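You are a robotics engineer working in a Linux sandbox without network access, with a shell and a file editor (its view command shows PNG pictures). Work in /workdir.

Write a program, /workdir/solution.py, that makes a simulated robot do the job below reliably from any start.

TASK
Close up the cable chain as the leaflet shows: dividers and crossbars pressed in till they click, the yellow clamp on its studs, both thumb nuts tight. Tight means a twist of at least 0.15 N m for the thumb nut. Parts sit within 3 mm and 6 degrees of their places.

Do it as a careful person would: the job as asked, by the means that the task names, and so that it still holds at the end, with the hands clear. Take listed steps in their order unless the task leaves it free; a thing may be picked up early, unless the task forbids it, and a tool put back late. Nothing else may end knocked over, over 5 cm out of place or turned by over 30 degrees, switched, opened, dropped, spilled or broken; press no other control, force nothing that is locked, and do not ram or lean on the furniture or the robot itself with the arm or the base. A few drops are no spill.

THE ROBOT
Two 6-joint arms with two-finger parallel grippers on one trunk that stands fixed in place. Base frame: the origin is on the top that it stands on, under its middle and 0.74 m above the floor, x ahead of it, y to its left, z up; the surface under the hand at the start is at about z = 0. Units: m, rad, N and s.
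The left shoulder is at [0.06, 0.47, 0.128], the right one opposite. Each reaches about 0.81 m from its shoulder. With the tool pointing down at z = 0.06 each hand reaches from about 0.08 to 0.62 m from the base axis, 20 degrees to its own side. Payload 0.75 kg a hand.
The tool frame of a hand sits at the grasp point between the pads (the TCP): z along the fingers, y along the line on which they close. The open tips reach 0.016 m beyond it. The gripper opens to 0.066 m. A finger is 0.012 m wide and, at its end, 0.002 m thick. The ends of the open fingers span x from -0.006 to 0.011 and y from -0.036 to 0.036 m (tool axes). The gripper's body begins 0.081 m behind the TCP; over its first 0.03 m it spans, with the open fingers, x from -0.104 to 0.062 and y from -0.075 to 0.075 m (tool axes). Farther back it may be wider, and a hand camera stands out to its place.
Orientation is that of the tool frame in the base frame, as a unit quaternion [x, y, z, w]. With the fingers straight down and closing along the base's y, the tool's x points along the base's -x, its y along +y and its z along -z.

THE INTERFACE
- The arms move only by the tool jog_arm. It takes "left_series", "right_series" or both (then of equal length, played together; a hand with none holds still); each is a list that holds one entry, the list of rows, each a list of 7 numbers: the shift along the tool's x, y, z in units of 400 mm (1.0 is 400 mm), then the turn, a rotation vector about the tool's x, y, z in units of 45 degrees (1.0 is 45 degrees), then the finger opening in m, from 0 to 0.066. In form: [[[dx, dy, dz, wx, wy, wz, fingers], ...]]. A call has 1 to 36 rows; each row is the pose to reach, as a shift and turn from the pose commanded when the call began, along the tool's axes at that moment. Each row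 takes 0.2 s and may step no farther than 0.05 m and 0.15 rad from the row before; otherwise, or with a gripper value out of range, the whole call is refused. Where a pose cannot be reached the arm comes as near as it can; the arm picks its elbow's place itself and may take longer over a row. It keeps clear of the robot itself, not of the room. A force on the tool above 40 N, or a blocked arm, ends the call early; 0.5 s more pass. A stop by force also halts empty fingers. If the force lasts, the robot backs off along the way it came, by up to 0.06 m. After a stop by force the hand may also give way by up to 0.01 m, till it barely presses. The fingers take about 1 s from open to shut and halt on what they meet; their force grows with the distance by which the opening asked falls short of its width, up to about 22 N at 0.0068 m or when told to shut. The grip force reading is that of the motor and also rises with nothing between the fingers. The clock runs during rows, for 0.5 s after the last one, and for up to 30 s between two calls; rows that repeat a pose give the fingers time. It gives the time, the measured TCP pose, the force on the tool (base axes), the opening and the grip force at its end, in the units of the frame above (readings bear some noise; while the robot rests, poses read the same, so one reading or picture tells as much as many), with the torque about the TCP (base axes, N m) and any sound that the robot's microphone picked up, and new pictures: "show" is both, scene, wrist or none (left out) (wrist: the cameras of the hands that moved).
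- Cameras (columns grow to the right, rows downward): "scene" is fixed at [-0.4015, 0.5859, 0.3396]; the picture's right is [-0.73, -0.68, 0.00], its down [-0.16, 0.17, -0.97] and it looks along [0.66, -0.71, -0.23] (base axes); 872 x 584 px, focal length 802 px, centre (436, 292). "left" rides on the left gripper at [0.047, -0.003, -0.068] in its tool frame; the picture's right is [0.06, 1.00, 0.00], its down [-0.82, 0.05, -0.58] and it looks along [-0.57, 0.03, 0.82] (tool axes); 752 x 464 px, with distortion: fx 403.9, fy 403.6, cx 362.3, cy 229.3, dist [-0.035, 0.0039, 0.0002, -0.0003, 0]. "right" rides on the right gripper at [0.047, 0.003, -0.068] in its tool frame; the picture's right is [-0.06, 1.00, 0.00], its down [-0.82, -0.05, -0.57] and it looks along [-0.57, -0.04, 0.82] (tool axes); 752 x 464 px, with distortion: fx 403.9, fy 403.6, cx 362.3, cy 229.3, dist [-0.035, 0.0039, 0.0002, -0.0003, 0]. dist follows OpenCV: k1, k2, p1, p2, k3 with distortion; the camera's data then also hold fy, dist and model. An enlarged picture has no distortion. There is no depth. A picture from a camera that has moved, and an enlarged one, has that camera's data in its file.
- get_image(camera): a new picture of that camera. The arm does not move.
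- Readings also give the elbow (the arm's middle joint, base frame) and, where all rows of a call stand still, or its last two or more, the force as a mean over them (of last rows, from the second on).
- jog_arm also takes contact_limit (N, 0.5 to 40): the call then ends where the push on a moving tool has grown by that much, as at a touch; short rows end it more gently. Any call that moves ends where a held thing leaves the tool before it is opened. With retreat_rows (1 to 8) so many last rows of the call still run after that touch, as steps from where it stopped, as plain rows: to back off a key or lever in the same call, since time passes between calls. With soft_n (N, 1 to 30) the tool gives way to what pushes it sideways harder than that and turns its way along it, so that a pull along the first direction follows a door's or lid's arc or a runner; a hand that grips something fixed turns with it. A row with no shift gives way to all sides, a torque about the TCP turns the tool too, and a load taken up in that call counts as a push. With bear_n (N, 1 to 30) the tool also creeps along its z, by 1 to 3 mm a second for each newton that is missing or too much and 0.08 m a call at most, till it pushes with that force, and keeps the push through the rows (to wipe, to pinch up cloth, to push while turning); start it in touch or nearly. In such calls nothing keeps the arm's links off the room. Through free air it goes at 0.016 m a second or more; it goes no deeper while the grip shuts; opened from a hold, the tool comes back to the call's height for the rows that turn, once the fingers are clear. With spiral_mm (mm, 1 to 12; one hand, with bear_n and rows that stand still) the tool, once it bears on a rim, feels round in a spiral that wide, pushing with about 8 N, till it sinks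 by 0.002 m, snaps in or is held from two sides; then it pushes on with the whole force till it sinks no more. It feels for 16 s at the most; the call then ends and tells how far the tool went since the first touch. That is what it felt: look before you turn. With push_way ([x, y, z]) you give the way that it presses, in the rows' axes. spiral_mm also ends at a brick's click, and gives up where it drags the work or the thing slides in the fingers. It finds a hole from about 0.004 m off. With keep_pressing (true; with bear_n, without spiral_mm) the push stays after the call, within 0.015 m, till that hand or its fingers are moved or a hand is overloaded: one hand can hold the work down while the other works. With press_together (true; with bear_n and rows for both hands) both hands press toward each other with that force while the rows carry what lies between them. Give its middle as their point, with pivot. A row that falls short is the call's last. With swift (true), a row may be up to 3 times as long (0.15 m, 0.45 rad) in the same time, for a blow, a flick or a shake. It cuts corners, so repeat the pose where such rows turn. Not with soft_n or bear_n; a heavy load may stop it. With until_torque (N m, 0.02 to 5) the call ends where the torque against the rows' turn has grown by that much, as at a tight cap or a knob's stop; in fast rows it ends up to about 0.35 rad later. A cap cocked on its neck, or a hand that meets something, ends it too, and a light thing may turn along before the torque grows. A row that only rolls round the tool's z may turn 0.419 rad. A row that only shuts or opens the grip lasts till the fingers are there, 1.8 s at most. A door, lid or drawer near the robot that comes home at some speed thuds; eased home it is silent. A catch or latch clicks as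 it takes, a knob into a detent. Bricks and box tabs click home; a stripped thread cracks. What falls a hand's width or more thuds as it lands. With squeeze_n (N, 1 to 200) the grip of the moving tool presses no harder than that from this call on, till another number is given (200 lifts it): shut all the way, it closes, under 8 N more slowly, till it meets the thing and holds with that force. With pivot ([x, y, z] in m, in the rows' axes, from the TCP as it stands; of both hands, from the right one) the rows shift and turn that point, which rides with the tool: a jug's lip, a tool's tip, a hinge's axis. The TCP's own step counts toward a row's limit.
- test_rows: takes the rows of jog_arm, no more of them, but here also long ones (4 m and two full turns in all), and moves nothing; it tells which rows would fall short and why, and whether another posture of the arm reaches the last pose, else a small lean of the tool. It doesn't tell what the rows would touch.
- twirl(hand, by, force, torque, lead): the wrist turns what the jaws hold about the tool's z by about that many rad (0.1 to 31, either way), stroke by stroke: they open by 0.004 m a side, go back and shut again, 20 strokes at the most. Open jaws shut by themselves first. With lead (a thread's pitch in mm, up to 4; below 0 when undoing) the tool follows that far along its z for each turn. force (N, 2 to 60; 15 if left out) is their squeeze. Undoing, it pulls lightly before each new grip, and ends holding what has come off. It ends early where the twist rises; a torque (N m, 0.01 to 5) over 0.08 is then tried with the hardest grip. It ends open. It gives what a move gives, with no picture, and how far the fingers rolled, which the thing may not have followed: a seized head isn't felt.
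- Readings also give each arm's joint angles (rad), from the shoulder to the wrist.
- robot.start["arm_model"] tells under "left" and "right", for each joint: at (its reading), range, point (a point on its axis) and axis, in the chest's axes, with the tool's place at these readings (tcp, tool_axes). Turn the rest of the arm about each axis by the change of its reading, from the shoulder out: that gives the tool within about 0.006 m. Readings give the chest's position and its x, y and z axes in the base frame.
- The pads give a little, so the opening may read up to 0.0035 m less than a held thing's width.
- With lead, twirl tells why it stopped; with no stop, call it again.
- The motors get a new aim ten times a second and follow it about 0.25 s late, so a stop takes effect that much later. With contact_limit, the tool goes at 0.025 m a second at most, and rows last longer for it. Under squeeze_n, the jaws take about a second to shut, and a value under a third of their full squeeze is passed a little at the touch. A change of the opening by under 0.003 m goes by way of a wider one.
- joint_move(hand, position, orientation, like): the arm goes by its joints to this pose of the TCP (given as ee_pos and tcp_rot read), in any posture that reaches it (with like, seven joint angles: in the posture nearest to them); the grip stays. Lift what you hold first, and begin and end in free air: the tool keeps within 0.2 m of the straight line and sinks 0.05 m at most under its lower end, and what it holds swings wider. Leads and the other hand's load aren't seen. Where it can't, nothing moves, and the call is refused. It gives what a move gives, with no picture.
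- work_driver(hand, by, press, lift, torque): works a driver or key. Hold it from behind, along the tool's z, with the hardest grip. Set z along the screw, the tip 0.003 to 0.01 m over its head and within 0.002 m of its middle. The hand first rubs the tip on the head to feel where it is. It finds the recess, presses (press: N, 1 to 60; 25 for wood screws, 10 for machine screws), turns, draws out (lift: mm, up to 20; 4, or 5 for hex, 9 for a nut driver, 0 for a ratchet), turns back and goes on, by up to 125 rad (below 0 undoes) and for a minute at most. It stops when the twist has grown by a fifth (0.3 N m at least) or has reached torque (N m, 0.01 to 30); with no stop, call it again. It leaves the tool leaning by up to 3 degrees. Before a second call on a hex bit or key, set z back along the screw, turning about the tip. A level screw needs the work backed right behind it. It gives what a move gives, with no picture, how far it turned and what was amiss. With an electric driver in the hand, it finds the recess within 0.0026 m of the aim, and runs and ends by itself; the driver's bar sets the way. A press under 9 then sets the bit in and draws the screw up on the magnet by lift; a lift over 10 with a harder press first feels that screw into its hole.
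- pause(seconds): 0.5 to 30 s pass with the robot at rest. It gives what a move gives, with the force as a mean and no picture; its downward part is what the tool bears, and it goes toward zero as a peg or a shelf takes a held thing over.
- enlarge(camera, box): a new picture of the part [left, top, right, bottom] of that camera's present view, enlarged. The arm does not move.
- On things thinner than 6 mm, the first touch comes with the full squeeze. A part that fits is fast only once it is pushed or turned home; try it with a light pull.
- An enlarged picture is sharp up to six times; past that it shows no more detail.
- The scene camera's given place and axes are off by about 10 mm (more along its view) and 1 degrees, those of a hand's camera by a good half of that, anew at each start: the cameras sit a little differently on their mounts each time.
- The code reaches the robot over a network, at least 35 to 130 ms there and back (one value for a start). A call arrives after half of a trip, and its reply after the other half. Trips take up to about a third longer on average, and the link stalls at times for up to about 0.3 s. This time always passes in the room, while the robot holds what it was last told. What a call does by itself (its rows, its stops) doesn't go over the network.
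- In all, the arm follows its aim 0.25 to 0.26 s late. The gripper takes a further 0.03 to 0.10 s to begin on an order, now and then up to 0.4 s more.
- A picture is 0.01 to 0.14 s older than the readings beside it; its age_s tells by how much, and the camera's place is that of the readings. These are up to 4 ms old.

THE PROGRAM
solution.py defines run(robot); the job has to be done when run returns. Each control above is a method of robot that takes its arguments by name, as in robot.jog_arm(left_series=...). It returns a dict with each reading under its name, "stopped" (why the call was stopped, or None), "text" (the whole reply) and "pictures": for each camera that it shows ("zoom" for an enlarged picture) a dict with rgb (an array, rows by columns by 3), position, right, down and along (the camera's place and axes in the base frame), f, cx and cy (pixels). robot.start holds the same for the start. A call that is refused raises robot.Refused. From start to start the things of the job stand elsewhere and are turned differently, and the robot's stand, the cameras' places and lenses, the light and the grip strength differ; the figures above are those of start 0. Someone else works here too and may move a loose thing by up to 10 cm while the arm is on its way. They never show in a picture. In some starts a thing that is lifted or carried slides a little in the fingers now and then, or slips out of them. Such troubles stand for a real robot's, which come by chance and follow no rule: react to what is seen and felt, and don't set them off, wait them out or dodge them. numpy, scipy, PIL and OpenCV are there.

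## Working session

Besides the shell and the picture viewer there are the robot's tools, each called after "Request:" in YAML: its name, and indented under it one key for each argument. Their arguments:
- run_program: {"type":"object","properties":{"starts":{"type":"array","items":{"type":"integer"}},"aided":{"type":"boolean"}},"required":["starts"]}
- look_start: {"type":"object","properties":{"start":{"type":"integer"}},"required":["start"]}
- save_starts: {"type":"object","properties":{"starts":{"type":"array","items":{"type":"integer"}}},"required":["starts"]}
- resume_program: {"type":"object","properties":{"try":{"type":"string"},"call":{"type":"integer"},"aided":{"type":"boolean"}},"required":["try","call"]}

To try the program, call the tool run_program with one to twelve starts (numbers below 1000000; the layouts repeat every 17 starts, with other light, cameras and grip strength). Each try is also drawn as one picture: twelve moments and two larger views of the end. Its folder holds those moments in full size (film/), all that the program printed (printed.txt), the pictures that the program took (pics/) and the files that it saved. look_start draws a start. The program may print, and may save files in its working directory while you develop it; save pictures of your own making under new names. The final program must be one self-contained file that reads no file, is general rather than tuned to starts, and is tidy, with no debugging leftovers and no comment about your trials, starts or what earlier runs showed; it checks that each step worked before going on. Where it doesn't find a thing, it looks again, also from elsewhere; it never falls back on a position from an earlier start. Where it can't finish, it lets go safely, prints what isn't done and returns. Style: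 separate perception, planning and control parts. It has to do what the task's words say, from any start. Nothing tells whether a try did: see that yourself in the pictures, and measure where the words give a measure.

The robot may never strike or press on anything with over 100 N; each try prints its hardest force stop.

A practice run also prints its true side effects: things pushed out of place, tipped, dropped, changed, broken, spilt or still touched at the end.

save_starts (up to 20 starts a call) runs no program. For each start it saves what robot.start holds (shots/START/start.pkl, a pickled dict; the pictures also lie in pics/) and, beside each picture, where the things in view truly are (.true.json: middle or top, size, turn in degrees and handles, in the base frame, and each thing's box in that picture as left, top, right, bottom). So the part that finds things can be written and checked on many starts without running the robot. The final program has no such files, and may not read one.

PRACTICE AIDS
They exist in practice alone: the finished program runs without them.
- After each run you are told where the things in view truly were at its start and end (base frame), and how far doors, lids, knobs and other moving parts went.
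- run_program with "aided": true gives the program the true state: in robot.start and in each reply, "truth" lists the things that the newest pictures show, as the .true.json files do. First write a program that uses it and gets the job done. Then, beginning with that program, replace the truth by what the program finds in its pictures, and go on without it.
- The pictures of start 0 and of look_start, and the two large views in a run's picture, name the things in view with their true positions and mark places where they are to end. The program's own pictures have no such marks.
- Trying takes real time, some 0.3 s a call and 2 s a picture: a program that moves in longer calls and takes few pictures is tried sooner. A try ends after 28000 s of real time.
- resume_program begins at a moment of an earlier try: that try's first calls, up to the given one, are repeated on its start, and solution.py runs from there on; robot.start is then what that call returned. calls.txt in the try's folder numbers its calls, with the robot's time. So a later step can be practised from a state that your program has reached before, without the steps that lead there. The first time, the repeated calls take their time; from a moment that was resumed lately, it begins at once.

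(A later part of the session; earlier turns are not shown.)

```bash
cd /workdir/dev; cat src/i_skill.py
```

```text
# ======================================================================================
# Control: what one arm can do
# ======================================================================================

NUDGES = np.array([(0, 0), (0, 0), (0.9, 0), (-0.9, 0), (0, 0.9), (0, -0.9)]) * MM
SLIPS = [np.eye(4), shift(x=0.005), shift(x=-0.005), shift(z=0.005), turn(y=10), turn(y=-10)]
GRIP_SLACK = np.r_[2.5 * MM, 0.8 * MM, 2 * MM, np.radians([1.0, 3.0, 1.0])]
PRESS_FORCES = (6, 10, 14, 18, 22, 27)
TIGHT, TIGHT_ENOUGH = 0.30, 0.22
THREAD_PITCH = 1 * MM
LOWEST_TIPS = 0.042    # turning any lower, the fingers would meet the chain's end bracket


class Worker:
    """An arm with its camera. `load` is the part that it holds, `grip` that part's pose in the hand."""

    def __init__(self, arm, bench, planner):
        self.arm, self.eye, self.bench, self.planner = arm, Eye(arm), bench, planner
        self.load, self.grip = None, np.eye(4)

    def travel(self, hand):
        self.arm.move(*self.planner.route(self.arm, hand))

    def rise(self, height, step=0.03):
        self.arm.move(self.planner.drawn_in(self.arm, shift(z=height) @ self.arm.hand), step=step)

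    def look(self):
        """A new view, which also refreshes the calibration where it shows the station."""
        view = self.eye.shoot()
        self.bench.sight(view, [(self.load.kind.model, view.hand @ self.grip)] if self.load else [])
        return view

    def feels(self, width):
        """Whether the shut fingers have something of about this width between them."""
        return max(width - 4 * MM, 1.2 * MM) < self.arm.gap < width + 2 * MM

    @property
    def holds_load(self):
        return self.load is not None and self.feels(self.load.kind.width(self.grip))

    def look_at(self, part, hand, opening):
        """See where a part is from above the pose at which the hand is to meet it."""
        self.arm.opening = opening
        back = 0.025 + 0.08 * max(0.0, -hand[2, 0])
        self.travel(self.planner.viewpoint(self.arm, shift(z=0.07) @ hand, back))
        self.bench.find_again(self.look(), part, (24, 12, 5, 3))

    def approach(self, plan):
        """Go and look at a part. Tells whether it lies as the plan took it to."""
        part, before = plan.part, plan.part.placed
        part.failed_holds.append(plan.grasp)
        self.look_at(part, plan.grasp, plan.width + 2 * plan.margin)
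        part.failed_holds.pop()
        return part.kind.alike(before, part.placed, 6 * MM, 8)

    def pick(self, plan):
        """Take a part that the hand has approached."""
        arm, part, kind = self.arm, plan.part, plan.part.kind
        span = part.top - carry(plan.grasp, FINGERTIP)[2] + 5 * MM * abs(plan.grasp[2, 0])
        part.failed_holds.append(plan.grasp)
        arm.move(shift(z=span + 0.012) @ plan.grasp, step=0.03)
        self.bench.find_again(self.look(), part, (14, 6, 3))
        if plan.margin < 4 * MM or span < 4.5 * MM:
            arm.move(shift(z=span + 4 * MM) @ plan.grasp, step=0.03)
            tips = shift(*FINGERTIP)
            arm.aim(tips, shift(z=span) @ plan.grasp @ tips, 0.012)
            arm.sink((arm.hand - plan.grasp)[2, 3], 2)
        else:
            arm.move(shift(z=1 * MM) @ plan.grasp, step=0.015)
        if (arm.hand - plan.grasp)[2, 3] > 2 * MM:
            arm.sink((arm.hand - plan.grasp)[2, 3])
        arm.relax(0.5)
        if apart(arm.hand, plan.grasp)[0] > 6 * MM:
            raise Mishap(f'the fingers do not get around the {kind.name}')
        sideways, _, deep, _, pitch, _ = twist_of(
            inverse(arm.hand) @ part.placed @ plan.turned @ inverse(plan.grip))
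        arm.grip(0.0)
        if not self.feels(plan.width):
            raise Mishap(f'missed the {kind.name}')
        self.bench.loose.remove(part)
        self.load, self.grip = part, pose((sideways, 0, deep), (0, pitch, 0)) @ plan.grip
        part.failed_holds, part.stuck = [], False
        self.rise(0.02, step=0.012)

    def check_grip(self):
        """Measure in a new view how the load lies in the fingers."""
        kind, view = self.load.kind, self.look()
        if not self.holds_load:
            raise Mishap(f'lost the {kind.name}')
        slack = np.kron(np.eye(2), np.abs(self.grip[:3, :3].T)) @ GRIP_SLACK
        slack[5] = kind.slack[5] if kind is NUTS else slack[5]
        tips = inverse(self.grip) @ shift(*FINGERTIP)
        fit = self.bench.fit(view, Part(kind, view.hand @ self.grip),
                             [tips @ slip @ inverse(tips) for slip in SLIPS], (36, 18, 8, 3), slack,
                             least=0.42)
        if fit is None:
            raise Mishap(f'cannot see the {kind.name} in the fingers')
        self.grip = inverse(view.hand) @ fit.placed

    def height_over(self, goal):
        return (self.arm.hand @ self.grip - goal)[2, 3]

    def holding_at(self, goal, height):
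        """The hand's pose that holds the load at a height over a goal."""
        return shift(z=height) @ goal @ inverse(self.grip)

    def insert(self, goal):
        """Bring the load over its seat and lower it until it has gone in."""
        arm, kind = self.arm, self.load.kind
        foot = shift(z=kind.model.low[2])
        self.travel(self.holding_at(goal, kind.touch + 0.025))
        self.check_grip()
        for nudge in NUDGES:
            arm.move(self.holding_at(goal, kind.touch + 5 * MM), step=0.03)
            self.check_grip()
            if self.height_over(goal) < kind.touch + 1 * MM:
                self.rise(kind.touch + 4 * MM - self.height_over(goal))
            arm.aim(self.grip @ foot, shift(*nudge, kind.touch) @ goal @ foot, kind.radius)
            arm.sink(self.height_over(goal) - kind.touch + 3 * MM)
            arm.sink(np.clip(self.height_over(goal) - kind.engaged + 2 * MM, 0, 3 * MM), 3)
            if self.height_over(goal) < kind.engaged:
                return
        raise Mishap(f'the {kind.name} does not go in')

    def withdraw(self, part):
        """Lift the fingers clear of a part."""
        self.rise(max(part.top + 8 * MM - self.arm.fingertips[2], 0.01), step=0.012)

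    def release(self):
        """Let go of the load, which is a loose part from then on, and return it."""
        part, self.load = self.load, None
        part.placed = self.arm.hand @ self.grip
        self.bench.loose.append(part)
        self.arm.relax(0.75)
        self.arm.grip(self.planner.release_opening(self.arm.hand, part, part.kind.width(self.grip)))
        self.withdraw(part)
        return part

    def lay_down(self, goal):
        """Put the load on the rack."""
        if self.load.kind is DIVIDERS and tilt(goal) < 1:
            self.insert(goal)
        else:
            self.travel(self.holding_at(goal, 0.02))
            self.check_grip()
            self.arm.move(self.holding_at(goal, 3 * MM), step=0.02)
        self.arm.sink(self.height_over(goal), 1)
        self.release()

    def press(self, forces=PRESS_FORCES):
        """Press down ever harder until something clicks."""
        clicks = self.arm.clicks
        for force in forces:
            if self.arm.clicks <= clicks:
                self.arm.sink(1 * MM, force)

    def touch(self, hand):
        """Bring the shut fingertips down to a pose, where they meet something."""
        arm, over = self.arm, shift(z=8 * MM) @ hand
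        arm.opening = 0.0
        if apart(arm.hand, over)[0] < 0.06 and arm.fingertips[2] > carry(over, FINGERTIP)[2]:
            arm.move(over, step=0.02)
        else:
            self.travel(over)
        arm.grip(0.0)
        tips = shift(*FINGERTIP)
        arm.aim(tips, hand @ tips, 0.005, tolerance=1.2 * MM)
        arm.sink((arm.hand - hand)[2, 3])

    def press_on(self, hand, part):
        """Press on a part with the shut fingertips at a pose."""
        clicks = self.arm.clicks
        self.touch(hand)
        if self.arm.clicks == clicks:
            self.press(PRESS_FORCES if part.kind in CLICKING else (4,))
        self.withdraw(part)

    def drag(self, hand, way, part):
        """Slide a part some way with the shut fingertips on its top."""
        self.touch(hand)
        self.arm.sink(1 * MM, 2)
        self.arm.slide(way, 3)
        part.placed = way @ part.placed
        self.withdraw(part)

    def inspect(self, part):
        """Step back from a part just worked on, and see where it is."""
        arm = self.arm
        raised = shift(z=max(WALL_TOP * MM + 0.02 - arm.fingertips[2], 0.005)) @ arm.hand
        back = 0.035 if part.kind is CROSSBARS and arm.gap < MM else 0.006
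        arm.opening = max(arm.opening, 0.04)
        arm.move(self.planner.drawn_in(arm, raised),
                 self.planner.viewpoint(arm, shift(z=0.008) @ raised, back), step=0.025)
        self.bench.find_again(self.look(), part, (16, 6, 3))

    def centre(self, start, height):
        """Bring the open fingers back around a nut at a height where they have strayed."""
        arm, tips = self.arm, shift(z=FINGERTIP[2])
        height = max(height + 1.5 * MM, LOWEST_TIPS + 2.5 * MM)
        hand = shift(z=height - (start @ tips)[2, 3]) @ start
        for _ in range(3):
            miss = (arm.hand @ tips - hand @ tips)[:3, 3]
            if np.linalg.norm(miss[:2]) < 2 * MM and LOWEST_TIPS - height < miss[2] < 2.5 * MM:
                return
            if miss[2] < 2 * MM:
                arm.move(shift(z=3.5 * MM) @ hand, step=0.02)
            arm.aim(tips, hand @ tips, 0.003, tolerance=0.7 * MM)
            arm.sink((arm.hand - hand)[2, 3])

    def tighten(self):
        """Turn on in small steps while the twist grows. Tells whether the nut is tight."""
        arm, twists = self.arm, []
        while len(twists) < 9 and max(twists, default=0) < TIGHT:
            arm.must_play([arm.command + 0.08 * WRIST_ROLL] * 4)
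            twists.append(arm.twist)
        return max(twists) > TIGHT_ENOUGH

    def screw(self, nut, start, stroke):
        """Run a nut down its stud stroke by stroke, from the hand's pose `start`, and tighten it."""
        arm, wide = self.arm, NUTS.spans[0] + 2 * RELEASE_MARGINS[0]
        arm.opening = wide
        self.travel(shift(z=0.03) @ start)
        self.bench.find_again(self.look(), nut, (16, 6, 3))
        arm.move(shift(z=8 * MM) @ start, step=0.02)
        turned, stiff = 0.0, False
        while turned < 70:
            self.centre(start, nut.placed[2, 3] - THREAD_PITCH * turned / (2 * np.pi))
            first = arm.joints[5]
            arm.grip(0.0)
            if not self.feels(NUTS.spans[0]):
                raise Mishap('the nut is not between the fingers')
            tight = stiff and self.tighten()
            stiff = not stiff and not arm.roll(stroke, pace=0.3, until_torque=0.15)
            if tight:
                arm.relax()
            arm.grip(wide)
            if tight:
                return self.withdraw(nut)
            turned += max(arm.joints[5] - first, 1.0)
            if not arm.roll(first - arm.joints[5]):
                raise Mishap('the fingers catch on something beside the nut')
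        raise Mishap('the nut does not get tight')
```

```bash
cd /workdir/dev; cat src/h_plan.py; cat src/a_head.py
```

```text
# ======================================================================================
# Planning: grips, routes and viewpoints
# ======================================================================================

NEVER = np.inf
LEAN_COSTS = {0: 0.0, -10: 0.6, 10: 0.7, -20: 1.6, 20: 1.9, -30: 4.0, 30: 4.0}
MARGIN_COSTS = {6 * MM: 0.0, 3 * MM: 1.0, 1 * MM: 2.5}
STEEPEST_LEAN = 56
RELAY_COST = 2.5
DRAG_LENGTH = 0.025
RELEASE_MARGINS = (9 * MM, 6.5 * MM, 4.3 * MM)
TRAVEL_HEIGHT = 0.095
LANE_X = -0.08
NUT_STEP = np.pi / 6

# Points on the gripper's body and camera, with some room to spare.
BODY = np.vstack([box('unknown', (-108, 66), (-78, 78), (-200, -79)).surface(20 * MM),
                  box('unknown', (25, 75), (-25, 25), (-80, -55)).surface(12 * MM)])


@functools.cache
def hull(opening):
    """Points on the outside of the hand at an opening in m."""
    side = opening / 2 / MM + 32
    fingers = np.vstack([s.surface(3 * MM) for s in fingers_model(opening).solids[::2]])
    return np.vstack([fingers, box('unknown', (-28, 22), (-side, side), (-80, -41)).surface(12 * MM),
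                      BODY])


def downward(x, y, z, yaw, lean=0.0):
    """The hand with its fingertips at a point, leaning about the line on which they close."""
    return shift(x, y, z) @ turn(z=yaw) @ DOWN @ turn(y=lean) @ shift(*-FINGERTIP)


def grips_of(kind, tilted):
    """The poses that a part may have in the hand, with their costs, the cheapest first."""
    holds = [(0.9 * rank + cost, (*hold, lean))
             for rank, hold in enumerate(kind.holds) for lean, cost in LEAN_COSTS.items()]
    holds += [(8 + 0.3 * rank, hold) for rank, hold in enumerate(kind.tilted) if tilted]
    return [(cost, inverse(downward(x * MM, y * MM, z * MM, yaw, lean)))
            for cost, (x, y, z, yaw, lean) in sorted(holds)]


def turns_of(kind):
    return [turn(z=angle) for angle in range(0, 360, kind.symmetry)]


def cheapest(options, otherwise=None):
    """The option whose first entry is the least."""
    return min(options, key=lambda option: option[0], default=otherwise)


def clearance(points, things, enough):
    return min((model.distance(carry(inverse(placed), points), enough) for model, placed in things),
               default=enough)


class Transfer:
    """How an arm is to take a part and where it is to put it.

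    `grip` is the part's pose in the hand once it is `turned` into a pose that looks the same.
    """

    def __init__(self, cost, arm, part, grip, turned, margin, goal):
        self.cost, self.arm, self.part, self.grip = cost, arm, part, grip
        self.turned, self.margin, self.goal = turned, margin, goal
        self.width, self.final = part.kind.width(grip), True

    @property
    def grasp(self):
        return self.part.placed @ self.turned @ inverse(self.grip)


class Planner:
    """Chooses arms, grips and ways by what they cost in reach and in room for the hand."""

    def __init__(self, bench, arms):
        self.bench, self.arms = bench, arms

    @staticmethod
    def strain(arm, hand):
        """What it costs an arm to work at a pose and just above it."""
        if tilt(hand @ DOWN) > STEEPEST_LEAN:
            return NEVER
        cost = 0.0
        for height in (0.025, 0.0):
            joints = arm.posture(shift(z=height) @ hand)
            if joints is None or joints[2] < 0.25:
                return NEVER
            cost = max(cost, 10 * max(0.0, 0.6 - joints[2]) + 5 * max(0.0, abs(joints[5]) - 2.6)
                       + 3 * max(0.0, joints[2] - 2.45))
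        return cost

    def crowding(self, hand, opening, without=(), wanted=4 * MM):
        """What it costs that the hand comes close to other things."""
        points = carry(hand, hull(opening))
        room = clearance(points, self.bench.known(without), wanted)
        return NEVER if min(room, points[:, 2].min()) < -1.5 * MM else 3 * (1 - room / wanted) ** 2

    def release_opening(self, hand, part, width):
        """The widest opening that there is room for when a part is let go of."""
        openings = [width + 2 * margin for margin in RELEASE_MARGINS]
        return min(openings, key=lambda opening: self.crowding(hand, opening, [part], 1.5 * MM))

    def _taking(self, arm, grip, part, bound):
        """The cost, turn and finger margin of the best way to take a part with a grip."""
        best = bound, None, None
        for turned in turns_of(part.kind):
            hand = part.placed @ turned @ inverse(grip)
            cost = self.strain(arm, hand) + 0.1 * apart(hand, arm.hand)[1] / 180
            cost += 1.5 * sum(distance < 8 * MM and angle < 8
                              for distance, angle in (apart(hand, h) for h in part.failed_holds))
            option = best
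            for margin, narrowness in MARGIN_COSTS.items():
                if cost + narrowness < option[0]:
                    crowding = self.crowding(hand, part.kind.width(grip) + 2 * margin, [part])
                    option = cheapest([option, (cost + narrowness + crowding, turned, margin)])
            if option is not best and not arm.meets_itself(hand):
                best = option
        return best

    def putting(self, arm, grip, kind, places, parts=(), height=0.0):
        """The cost and pose of the best way to bring a part to one of some places with a grip.

        The camera should face the middle of the station, as that is what it steers by.
        """
        best = NEVER, None
        for (rank, place), turned in itertools.product(enumerate(places), turns_of(kind)):
            hand = shift(z=height) @ place @ turned @ inverse(grip)
            cost = 0.3 * rank + 0.15 - 0.15 * unit(hand[:2, 3]) @ hand[:2, 0]
            if cost < best[0]:
                cost += self.strain(arm, hand)
            if cost < best[0]:
                cost += self.crowding(hand, kind.width(grip) + 2 * RELEASE_MARGINS[-1], parts, 2 * MM)
                best = cheapest([best, (cost, place @ turned)])
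        return best

    def transfer(self, parts, places, height=0.0, bound=NEVER, tilted=False):
        """The best way for one arm to bring one of the parts to one of the places, or None.

        The part is let go of at `height` above that place.
        """
        best, kind = None, parts[0].kind
        for (grip_cost, grip), arm in itertools.product(grips_of(kind, tilted), self.arms):
            if grip_cost >= bound:
                break
            put_cost, goal = self.putting(arm, grip, kind, places, parts, height)
            for part in parts if goal is not None else ():
                cost = grip_cost + put_cost + apart(part.placed, goal)[0]
                if cost < bound:
                    take_cost, turned, margin = self._taking(arm, grip, part, bound - cost)
                    if turned is not None:
                        bound = cost + take_cost
                        best = Transfer(bound, arm, part, grip, turned, margin, goal)
        return best

    def spots(self, kind, rest=None):
        """Free places on the rack for a part, upright or lying, those best for both arms first."""
        if rest is None and kind is DIVIDERS:
            places = RACK_SEATS
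        else:
            rest = turn(z=90 * (kind is CROSSBARS)) @ (kind.rests[0][0] if rest is None else rest)
            places = [shift(RACK_X * MM, y * MM, RACK_TOP * MM) @ rest for y in range(-88, 89, 44)]
        others = [(part.kind.model, part.placed) for part in self.bench.loose]
        return sorted((place for place in places
                       if clearance(carry(place, kind.model.surface), others, 0.03) > 0.025),
                      key=lambda place: abs((self.bench.calibration.station @ place)[1, 3]))

    def set_aside(self, parts):
        """The best way to put one of the parts on the rack, as upright as can be, or None."""
        kind = parts[0].kind
        for rest in [None, *(rest for rest, _ in kind.rests if 45 < tilt(rest) < 135)]:
            if best := self.transfer(parts, self.spots(kind, rest), tilted=True):
                best.final = False
                return best
        return None

    def delivery(self, parts, seat):
        """The next transfer on the way to a seat, straight there or to the rack first, or None."""
        kind = parts[0].kind
        height = kind.engaged if kind in (CLAMPS, NUTS) else 0.0
        best = self.transfer(parts, [seat], height)
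        for spot in self.spots(kind)[:2]:
            bound = (best.cost if best else NEVER) - RELAY_COST
            onward = bound > 0 and self.transfer([Part(kind, spot)], [seat], height, bound)
            first = onward and self.transfer(parts, [spot], 0.0, bound - onward.cost)
            if first:
                best, first.final = first, False
                best.cost += onward.cost + RELAY_COST
        return best or self.set_aside(parts)

    def in_the_way(self, kind, seat):
        """Loose parts of other kinds that filling a seat would shut in."""
        return [part for part in self.bench.loose if part.kind is not kind and clearance(
            carry(part.placed, part.kind.model.surface), [(kind.model, seat)], 0.03) < 0.02]

    def touching(self, point, yaws, part, way=np.eye(4)):
        """The arm and pose with which shut fingertips best come down on a point of a part, and
        then go some way with it. None if there are none."""
        best = NEVER, None
        for (lean, cost), yaw, arm in itertools.product(LEAN_COSTS.items(), yaws, self.arms):
            hand = downward(*point, yaw, lean)
            cost += max(self.strain(arm, hand), self.strain(arm, way @ hand))
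            cost += 0.3 * apart(hand, arm.hand)[1] / 180
            if cost < best[0]:
                cost += max(self.crowding(each, 0.0, [part]) for each in (hand, way @ hand))
                best = cheapest([best, (cost, (arm, hand))])
        return best[1]

    def freeing(self, part):
        """For dragging a hemmed-in part into the open: the arm, its pose on the part, and the way."""
        points = carry(part.placed, part.kind.model.surface)
        points, others = points[points[:, 2] > part.placed[2, 3]], self.bench.known([part])
        ways = DRAG_LENGTH * np.array([turn(z=yaw)[:3, 0] for yaw in range(0, 360, 30)])
        for way in sorted(ways, key=lambda way: -sum(clearance(points + share * way, others, 0.03)
                                                     for share in (0.3, 0.6, 1.0)))[:3]:
            top = (*part.placed[:2, 3], part.top)
            if touching := self.touching(top, range(0, 360, 45), part, shift(*way)):
                return *touching, shift(*way)
        raise Mishap(f'the {part.kind.name} is out of reach')

    def strokes(self, point):
        """For turning a nut with the fingertips at a point: the arm, its pose at the beginning
        of a stroke, and the longest stroke that keeps the hand clear of the leaflet."""
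        options = []
        for arm in self.arms:
            hands = [shift(*point) @ turn(z=yaw) @ DOWN @ shift(z=-FINGERTIP[2])
                     for yaw in range(0, 360, 15)]
            postures = [(joints, hand) for hand in hands if (joints := arm.posture(hand)) is not None]
            postures.sort(key=lambda pair: pair[0][5])
            for free, run in itertools.groupby(postures, lambda pair: pair[0][2] > 0.25 and clearance(
                    carry(pair[1], BODY), self.bench.known(), 0.01) > 2 * MM):
                run = list(run)
                stroke = NUT_STEP * min((len(run) - 1) // 2, 9)
                if free and stroke > 0:
                    spare = (len(run) - 1 - round(2 * stroke / NUT_STEP)) // 2
                    options.append((1 / stroke + max(0.0, 0.6 - run[0][0][2]), arm, run[spare][1], stroke))
        if not options:
            raise Mishap('no arm can turn the nut')
        return cheapest(options)[1:]

    def lookout(self, point, preferred_yaw):
        """An arm and a pose from which its camera looks down on a point, or None."""
        options = []
        for arm, yaw, (lean, cost) in itertools.product(self.arms, range(0, 360, 45),
                                                        ((20, 0.0), (0, 0.5), (-20, 1.5))):
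            hand = downward(0, 0, 0, yaw, lean)
            hand = shift(*(point - carry(hand, (-0.035, 0, 0.15)))) @ hand
            cost += self.strain(arm, hand) + abs(wrap(yaw - preferred_yaw)) / 90
            if cost < NEVER and carry(hand, FINGERTIP)[2] > TRAVEL_HEIGHT:
                options.append((cost + self.crowding(hand, WIDE_OPEN, wanted=0.02), arm, hand))
        cost, arm, hand = cheapest(options, (NEVER, None, None))
        return (arm, hand) if cost < NEVER else None

    @staticmethod
    def drawn_in(arm, hand):
        """The pose itself or, if that is too far, the next one toward the shoulder."""
        inward = unit((arm.shoulder - hand[:3, 3]) * (1, 1, 0))
        for pull in np.arange(0, 0.25, 0.01):
            joints = arm.posture(shift(*inward * pull) @ hand)
            if joints is not None and joints[2] > 0.25:
                return shift(*inward * pull) @ hand
        raise Mishap(f'{arm.side} arm finds no way')

    def tall_things(self):
        return [(model, placed) for model, placed in self.bench.known() if model in (ROBOT, LEAFLET)]

    def viewpoint(self, arm, hand, back):
        """A pose drawn back toward the camera's side as far as there is room, for a better view."""
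        way = back * unit(hand[:3, 0] * (1, 1, 0))
        hands = [self.drawn_in(arm, shift(*share * way) @ hand) for share in (1, 0.5, 0)]
        return max(hands, key=lambda hand: clearance(carry(hand, BODY), self.tall_things(), 5 * MM))

    def route(self, arm, goal):
        """Poses that lead up, over everything on the bench and down to a goal.

        Where the straight way passes the leaflet or the robot too closely, it takes a lane
        between the two.
        """
        ends = [self.drawn_in(arm, shift(z=max(0.0, TRAVEL_HEIGHT - carry(hand, FINGERTIP)[2])) @ hand)
                for hand in (arm.hand, goal)]
        tall = self.tall_things()
        wanted = min(clearance(carry(hand, BODY), tall, 0.017) for hand in ends) - 2 * MM
        options = []
        for by_lane in ((), (0,), (1,), (0, 1)):
            try:
                way = [ends[0], *(self.drawn_in(arm, shift(LANE_X - ends[k][0, 3]) @ ends[k])
                                  for k in by_lane), ends[1]]
            except Mishap:
                continue
            postures = [arm.posture(hand) for hand in way]
            room = min(clearance(carry(arm.hand_at(joints), BODY), tall, 0.02)
                       for a, b in zip(postures, postures[1:]) for joints in arm.line(a, b, 0.03))
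            options.append((-room, way))
            if room >= wanted:
                break
        way = [arm.hand, *cheapest(options)[1]]
        return [hand for before, hand in zip(way, way[1:])
                if not np.allclose(hand, before, atol=MM) and not np.allclose(hand, goal, atol=MM)] + [goal]
"""Close up a cable chain: dividers, crossbars, hose clamp and thumb nuts.

The arms are soft and read their own pose only roughly, so every precise move is steered by the
hand cameras: solid models of the parts are fitted to the edges in a picture, and the hand is
moved by the difference between where a part is and where it belongs.
"""
import functools
import itertools

import cv2
import numpy as np
from scipy.spatial.transform import Rotation

MM = 0.001


class Mishap(Exception):
    """A step did not go as planned."""


# ======================================================================================
# Geometry: poses are 4 x 4 matrices
# ======================================================================================

def pose(position=(0, 0, 0), rotvec=(0, 0, 0)):
    t = np.eye(4)
    t[:3, :3] = Rotation.from_rotvec(rotvec).as_matrix()
    t[:3, 3] = position
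    return t


def shift(x=0.0, y=0.0, z=0.0):
    return pose((x, y, z))


def turn(x=0.0, y=0.0, z=0.0):
    """A turn by a rotation vector in degrees."""
    return pose(rotvec=np.radians([x, y, z]))


def inverse(t):
    back = np.eye(4)
    back[:3, :3] = t[:3, :3].T
    back[:3, 3] = -t[:3, :3].T @ t[:3, 3]
    return back


def carry(t, points):
    return np.asarray(points) @ t[:3, :3].T + t[:3, 3]


def rotvec_of(t):
    return Rotation.from_matrix(t[:3, :3]).as_rotvec()


def twist_of(t):
    return np.r_[t[:3, 3], rotvec_of(t)]


def apart(a, b):
    """Distance and angle in degrees between two poses."""
    between = inverse(a) @ b
    return np.linalg.norm(between[:3, 3]), np.degrees(np.linalg.norm(rotvec_of(between)))


def heading(t):
    """Direction in degrees of a pose's x axis, seen from above."""
    return np.degrees(np.arctan2(t[1, 0], t[0, 0]))


def tilt(t):
    """Angle in degrees between a pose's z axis and the vertical."""
    return np.degrees(np.arccos(np.clip(t[2, 2], -1, 1)))


def wrap(angle, period=360.0):
    return (angle + period / 2) % period - period / 2


def unit(v):
    return v / np.maximum(np.linalg.norm(v, axis=-1, keepdims=True), 1e-12)
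```

```bash
cd /workdir/dev; cat src/g_bench.py; cat src/c_models.py
```

```text
# ======================================================================================
# Perception: what lies where on the bench
# ======================================================================================

class Kind:
    """A kind of loose part. Sizes are given in mm, angles in degrees.

    spans     how wide it is between the fingers along each of its axes
    symmetry  a turn about its z after which it looks the same
    rests     the ways in which it lies: its pose over a level surface, and its look from above
    holds     places for the fingertips in its frame with the hand's heading, the best one first
    tilted    more holds, each with a lean of the hand, for a part that has fallen over
    touch     the height over its seat at which it first touches; at `engaged` it has gone in
    radius    how far from its middle it has to fit
    slack     how far from where it was last seen it is looked for
    """

    def __init__(self, name, model, spans, symmetry, rests, holds, touch, engaged, radius, slack,
                 tilted=()):
        self.name, self.model, self.symmetry = name, model, symmetry
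        self.rests, self.holds, self.tilted = rests, holds, tilted
        self.spans, self.radius = np.multiply(spans, MM), radius * MM
        self.touch, self.engaged = touch * MM, engaged * MM
        self.slack = np.r_[np.multiply(slack[:3], MM), np.radians(slack[3:])]

    def width(self, grip):
        """How wide the part is between the fingers when it has this pose in the hand."""
        return self.spans[np.argmax(np.abs(grip[1, :3]))]

    def alike(self, a, b, distance, angle):
        """Whether two poses of such a part differ by less than a distance and an angle."""
        between = inverse(a) @ b
        yaw = wrap(heading(between), self.symmetry) * (self.symmetry > 90)
        return np.linalg.norm(between[:3, 3]) < distance and np.hypot(yaw, tilt(between)) < angle


DIVIDERS = Kind(
    'divider', DIVIDER, spans=(26, 4, 44), symmetry=180,
    rests=[(shift(0, s * 2 * MM, 2 * MM) @ turn(x=s * 90), blob_pattern('orange', 26, 40, 4))
           for s in (1, -1)],
    holds=[(0, 0, 2, 0)],
    tilted=[(0, 1.7, 8, 90, 52), (0, 1, 8, 90, 35), (0, 0, 8, 90, 70), (0, -1.3, 3, 90, 90)],
    touch=7, engaged=4, radius=7, slack=(2, 3, 1.2, 3, 3, 5))
CROSSBARS = Kind(
    'crossbar', CROSSBAR, spans=(21.8, 114, 7.4), symmetry=180,
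    rests=[(shift(z=4 * MM), blob_pattern('grey', 22, 110, 11))],
    holds=[(0, y, -2, -90) for y in (24, 6, 40, -40)],
    touch=7.8, engaged=3, radius=53, slack=(10, 10, 6, 6, 6, 10))
CLAMPS = Kind(
    'clamp', CLAMP, spans=(24, 144, 18), symmetry=180,
    rests=[(shift(z=9 * MM), blob_pattern('yellow', 24, 144, 15))],
    holds=[(0, y, -3, 90) for y in (-28, -8, -44)],
    touch=32, engaged=28.5, radius=58, slack=(10, 10, 3, 2, 2, 10))
NUTS = Kind(
    'thumb nut', NUT, spans=(23.3, 23.3, 16), symmetry=15,
    rests=[(shift(z=8 * MM), blob_pattern('dark', 23, 23, 12)),
           *((shift(0, s * 2.5 * MM, 12 * MM) @ turn(x=s * 90), blob_pattern('dark', 23, 14, 16))
             for s in (1, -1)),
           (shift(z=8 * MM) @ turn(x=180), blob_pattern('yellow', 17, 17, 15))],
    holds=[(-2.5, 0, z, 0) for z in (-2, 2)],
    tilted=[(-3, 0, 0, 0, 48), (-4, 0, 2.5, 0, 90), (1.6, 0, 4.2, 0, -138), (0, 0, 6, 0, 180)],
    touch=14, engaged=10.5, radius=3, slack=(10, 10, 3, 3, 3, 30))

FALLEN_SLACK = np.r_[[7 * MM] * 3, np.radians([10] * 3)]
CLICKING = (DIVIDERS, CROSSBARS)

# Where the parts belong, in the order of the leaflet's steps.
SEATS = {
    DIVIDERS: [shift(x * MM, y * MM, 0.023) @ turn(z=90) for x, y in SLOTS],
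    CROSSBARS: [shift(0, y * MM, 0.050) @ turn(z=90) for y in OPEN_LINKS],
    CLAMPS: [shift(0, STUDS[0][1] * MM, 0.025) @ turn(z=90)],
    NUTS: [shift(x * MM, y * MM, 0.042) for x, y in STUDS],
}
RACK_SEATS = [shift(RACK_X * MM, y * MM, 0.026) for y in RACK_PLACES]
LEVELS = (0.0, 0.011, 0.024, 0.054)    # table, rack, hoses and chain walls
STRAYS = [np.eye(4), shift(x=0.006), shift(x=-0.006), shift(y=0.006), shift(y=-0.006), shift(z=0.008)]


class Part:
    """A part with its pose, and the hand's poses at which it could not be taken.

    A part is `stuck` if it sits in the mouth of a seat but pressing has not brought it home.
    """

    def __init__(self, kind, placed):
        self.kind, self.placed = kind, placed
        self.failed_holds, self.stuck = [], False

    @property
    def top(self):
        return carry(self.placed, self.kind.model.corners)[:, 2].max()

    @property
    def slack(self):
        return self.kind.slack if tilt(self.placed) < 30 else FALLEN_SLACK


class Bench:
    """What is known about the things on the bench, in the station's frame."""

    def __init__(self, calibration):
        self.calibration = calibration
        self.loose, self.fitted = [], []
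        self.leaflet = None
        self.last_lost, self.unsought = {}, set()

    def of(self, kind):
        return [part for part in self.loose if part.kind is kind]

    def known(self, without=()):
        """All known things as pairs of model and pose."""
        things = [(STATION, np.eye(4)), (ROBOT, inverse(self.calibration.station))]
        things += [(LEAFLET, self.leaflet)] if self.leaflet is not None else []
        return things + [(part.kind.model, part.placed) for part in self.loose + self.fitted
                         if part not in without]

    def missing(self, kind):
        return len(SEATS[kind]) - sum(part.kind is kind for part in self.loose + self.fitted)

    def lose(self, part, place):
        """Note that a part has gone missing about a place."""
        if part in self.loose:
            self.loose.remove(part)
        self.last_lost[part.kind] = place
        self.unsought.add(part.kind)

    def within_reach(self, point):
        point = carry(self.calibration.station, point)
        return any(np.linalg.norm(point - arm.points[1]) < 0.7
                   for arm in self.calibration.kinematics.values())

    def _fit_station(self, view, others, reaches, start=None, slack=(0.05,) * 3 + (0.15,) * 3):
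        return view.fit(STATION, np.eye(4), slack, self.known()[1:] + others, start, reaches=reaches)

    def _learn(self, view, fit):
        trusted = fit.support > 0.55 and fit.count > 120
        if trusted:
            self.calibration.learn(view.eye.arm.side, view.joints,
                                   inverse(view.hand) @ fit.placed, 4 * fit.doubt)
        return trusted

    def sight(self, view, others=()):
        """Improve the calibration with a view of the station. Tells whether it was recognised."""
        doubt = self.calibration.sighting_doubt(view.eye.arm.side, view.joints)
        return any(self._learn(view, self._fit_station(view, list(others), reaches, slack=slack))
                   for reaches, slack in (((12, 5, 3), doubt), ((30, 14, 6, 3), 4 * doubt)))

    def find_station(self, views):
        """Find the station in the views of one hand that is not calibrated yet."""
        matches = [(score, placed, view) for view in views for score, placed
                   in STATION_PATTERN.search(Tones(view, []).charts(STATION_PATTERN), 0.12, 1)]
        matches.sort(key=lambda match: -match[0])
        fits = [(self._fit_station(view, [], (24, 12, 6, 3), placed @ shift(y=slip * MM)), view)
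                for _, placed, view in matches[:2] for slip in (0, -PITCH, PITCH)]
        if not fits:
            return False
        fit, best = max(fits, key=lambda pair: pair[0].support ** 2 * pair[0].count)
        if not self.calibration.last_joints:
            level = shift(*fit.placed[:2, 3]) @ turn(z=heading(fit.placed))
            self.calibration.first_guess, fit.placed = level, inverse(level) @ fit.placed
        if not self._learn(best, fit):
            return False
        for _, _, view in matches:
            if view is not best:
                self.sight(view)
        return True

    def find_leaflet(self, views):
        """The leaflet stands behind the chain, where the bare table is seen to end."""
        charts = np.array([Tones(view, self.known()).chart('table', 0) for view in views])
        bare = np.where(charts.max(0) > 0.5, 1, charts.min(0))
        bare[(CHART[..., 0] < 0.065) | (CHART[..., 0] > 0.25)] = 0
        for _, placed in LEAFLET_PATTERN.search({'table': bare}, 0.3, 1):
            self.leaflet = placed

    def fit(self, view, part, starts=(np.eye(4),), reaches=(10, 5, 3), slack=None, least=0.5):
        """The best fit of a part about where it is thought to be, or None if it is not there.

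        `starts` are changes of its pose to begin from, tried until one fits well.
        """
        fits = []
        for start in starts:
            fits.append(view.fit(part.kind.model, part.placed @ start,
                                 part.slack if slack is None else slack, self.known([part]),
                                 reaches=reaches, spacing=2.5))
            if fits[-1].support > 0.78 and fits[-1].count > 40:
                break
        return max((fit for fit in fits if fit.support > least and fit.count > 15), default=None,
                   key=lambda fit: fit.support + 0.06 * (fit is fits[0]))

    def find_again(self, view, part, reaches):
        """Bring a part's pose up to date. If it is not there any more, look for it in the view."""
        fit = self.fit(view, part, STRAYS, reaches)
        if fit is None:
            self.lose(part, part.placed[:3, 3])
            self.discover([view], part.kind, anyhow=True)
            raise Mishap(f'a {part.kind.name} is not where it was')
        part.placed = fit.placed

    def _sighted(self, kind, placed, views):
        """The surest fit of such a part among some views, with its view, or None."""
        fits = [(fit, view) for view in views if (fit := self.fit(view, Part(kind, placed)))]
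        return min(fits, key=lambda pair: np.trace(pair[0].doubt[:3, :3]) / pair[0].support ** 4,
                   default=None)

    def _is_new(self, kind, placed, view):
        """Whether a sighting is neither a fitted part nor in line with a known loose one."""
        place = placed[:3, 3]
        line = unit(place - inverse(view.ground)[:3, 3])
        offsets = [np.cross(part.placed[:3, 3] - place, line) for part in self.of(kind)]
        offsets += [part.placed[:3, 3] - place for part in self.fitted if part.kind is kind]
        return all(np.linalg.norm(offset) > 0.016 for offset in offsets)

    def find_dividers(self, views):
        """Add the dividers that stand in the rack or in the chain."""
        for placed in RACK_SEATS + SEATS[DIVIDERS] * (DIVIDERS in self.last_lost):
            if sighted := self._sighted(DIVIDERS, placed, views):
                seen = sighted[0].placed
                if all(apart(part.placed, seen)[0] > 0.016 for part in self.loose + self.fitted):
                    upright = DIVIDERS.alike(seen, placed, 4 * MM, 8)
                    self.loose.append(Part(DIVIDERS, placed if upright else seen))

    def _sightings(self, views, tones, kind, rest, pattern, level):
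        """Fits, with their views, where a pattern suggests a part lying in a way and at a level."""
        (tone,) = pattern.tones
        charts = np.array([each.chart(tone, pattern.height + level) for each in tones])
        for _, placed in pattern.search({tone: np.clip(charts.sum(0), -1, 1)}, 0.55):
            near = np.linalg.norm(CHART - placed[:2, 3], axis=-1) < kind.radius + 0.01
            shown = np.maximum(charts[:, near], 0).sum(1)
            clearest = [views[k] for k in np.argsort(-shown)[:3] if shown[k] > 0]
            if self.within_reach(placed[:3, 3]):
                if sighting := self._sighted(kind, shift(z=level) @ placed @ rest, clearest):
                    yield sighting

    def discover(self, views, kind, anyhow=False):
        """Add the new parts of a kind that the views show standing on the table or in the rack.

        With `anyhow` they may also have fallen over or lie on top of other things.
        """
        if kind is DIVIDERS:
            self.find_dividers(views[-1::-3])
        tones = [Tones(view, self.known()) for view in views]
        sightings = [sighting for rest, pattern in kind.rests if anyhow or tilt(rest) < 1
                     for level in (LEVELS if anyhow else LEVELS[:1])
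                     for sighting in self._sightings(views, tones, kind, rest, pattern, level)]
        for fit, view in sorted(sightings, key=lambda sighting: -sighting[0].support):
            if self._is_new(kind, fit.placed, view) and (fit.support > 0.68 or tilt(fit.placed) < 30):
                self.loose.append(Part(kind, fit.placed))
# The station is the chain with its hoses and end plate, and the rack in front of it. Its frame
# lies on the table under the middle of the chain, x across the chain and y along it. Sizes: mm.
PITCH = 60
OPEN_LINKS = (-150, -90, -30, 30, 90)
CLOSED_LINK = 150
SLOTS = [(x, y) for y in (90, -30, -150) for x in (17, -17)]
RACK_X = -150
RACK_TOP = 11
RACK_PLACES = (110, 66, 22, -22, -66, -110)
STUDS = [(-58, -215), (58, -215)]
STUD_TOP = 48
WALL_TOP = 54


def link_solids(y):
    solids = [box('floor', (-50, 50), around(y, 30), (2, 8))]
    for s in (-1, 1):
        side = [(-19.5, 0), (19.5, 0), (29.8, 14.4), (29.8, 39.6), (25.2, 46), (-25.2, 46),
                (-29.8, 39.6), (-29.8, 14.4)]
        solids.append(prism('plate', np.add(side, (y, 0)), 0, s * 50, s * 57))
        for t in (-1, 1):
            tooth = np.array([(7.5, 46), (25.2, 46), (19.5, 54), (8.5, 54), (7.5, 53)]) * (t, 1)
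            solids.append(prism('plate', tooth + (y, 0), 0, s * 50, s * 57))
        solids.append(rod('plate', (y - PITCH / 2, 25), 21, 0, s * 57, s * 58.8))
        solids.append(rod('pin', (y - PITCH / 2, 25), 6, 0, s * 58.8, s * 60, 12))
    return solids


def station_model():
    solids = [solid for y in (CLOSED_LINK, *OPEN_LINKS) for solid in link_solids(y)]
    solids += [box('hole', around(x, 5.1), around(y, 15), (7, 8.01)) for x, y in SLOTS]
    solids += [box('stud', around(RACK_X, 15), around(y, 5.1), (RACK_TOP - 1, RACK_TOP + 0.01))
               for y in RACK_PLACES]
    for colour, x in (('blue', -34), ('green', 0), ('red', 34)):
        solids.append(rod(colour, (x, 16), 8, 1, -250, 200))
        for y, s in ((200, 1), (-250, -1)):
            solids.append(rod('brass', (x, 16), 8.8, 1, y, y + s * 12))
            solids.append(rod('brass', (x, 16), 6.3, 1, y + s * 12, y + s * 24))
    for s, stud in zip((-1, 1), STUDS):
        solids += [rod('stud', stud, 3, 2, 15.6, 47.6, 12),
                   box('steel', (s * 57, s * 74.5), around(CLOSED_LINK, 29), (0, 4.4)),
                   box('steel', (s * 50.3, s * 56.5), (-200, -181), (3, 39.7)),
                   box('grey', (s * 49, s * 57), around(CLOSED_LINK, 14.2), (46, 53.6))]
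    return Model(solids + [
        box('grey', (-49, 49), around(CLOSED_LINK, 21.8), (46.4, 53.6)),
        box('yellow', (-72, 72), around(-215, 24), (3, 15.6)),
        box('steel', (-75, 75), (-262, -181), (0, 3)),
        box('rack', around(RACK_X, 34), (-125, 125), (3, RACK_TOP)),
        box('rack', around(RACK_X, 34), (-139, 139), (0, 3)),
        box('shade', (-50, 50), (-181, 165), (-1, 0.05))])


def fingers_model(gap):
    """Both fingers in the hand's frame at an opening in m."""
    half, solids = gap / 2 / MM, []
    for s in (-1, 1):
        tip = [(-2.55, 0, 16), (7.55, 0, 16), (7.55, 1.5, 16), (-2.55, 1.5, 16)]
        root = [(-22.9, 5.66, -40), (18.3, 5.66, -40), (18.3, 27.1, -40), (-22.9, 27.1, -40)]
        solids.append(Solid('finger', *(np.add(ring, (0, half, 0)) * (1, s, 1)
                                        for ring in (tip, root))))
        solids.append(box('unknown', (-30, 22), (s * (half + 5), s * (half + 60)), (-47, -37)))
    return Model(solids)


STATION = station_model()
FINGERTIP = np.array([2.5, 0, 16]) * MM

# Each loose part has its frame in its middle, with z up when it is fitted.
DIVIDER = Model([
    prism('orange', [(-13, -15), (13, -15), (13, 19), (10, 22), (-10, 22), (-13, 19)], 1, -2, 2),
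    box('orange', (-7, 7), (-2, 2), (-22, -15))])
CROSSBAR = Model([box('grey', (-10.9, 10.9), (-49, 49), (-3.7, 3.7)),
                  box('grey', (-7.1, 7.1), (49, 57), (-3.8, 3.8)),
                  box('grey', (-7.1, 7.1), (-57, -49), (-3.8, 3.8))])
CLAMP = Model([box('yellow', (-12, 12), (-72, 72), (0, 9))]
              + [box('yellow', (-12, 12), y, (-9, 0))
                 for y in ((-72, -42.4), (-25.6, -8.4), (8.4, 25.6), (42.4, 72))]
              + [rod('bore', (0, y), 3.55, 2, 8, 9.01, 16) for y in (-58, 58)])
NUT = Model([rod('nut', (0, 0), 12.05, 2, -3, 8, 12), rod('brass', (0, 0), 9.1, 2, -8, -3, 12),
             rod('hole', (0, 0), 3.3, 2, 7, 8.01, 12)])


# The leaflet is a folded card with its frame in the middle of its front foot.
LEAFLET = Model([prism('unknown', [(0, 0), (193, 0), (128, 265)], 1, -210, 210)])

# The fixed parts of the robot, in the base frame.
ROBOT = Model([rod('unknown', (0, 0), 47, 2, 0, 45, 12), rod('unknown', (0, 0), 36, 2, 0, 100, 12),
               prism('unknown', [(-20, 90), (20, 90), (-130, 500), (-170, 500)], 1, -20, 20)]
              + [rod('unknown', (60, y), radius, 2, 0, top, 12) for y in (-470, 470)
                 for radius, top in ((108, 15), (56, 170))])
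```

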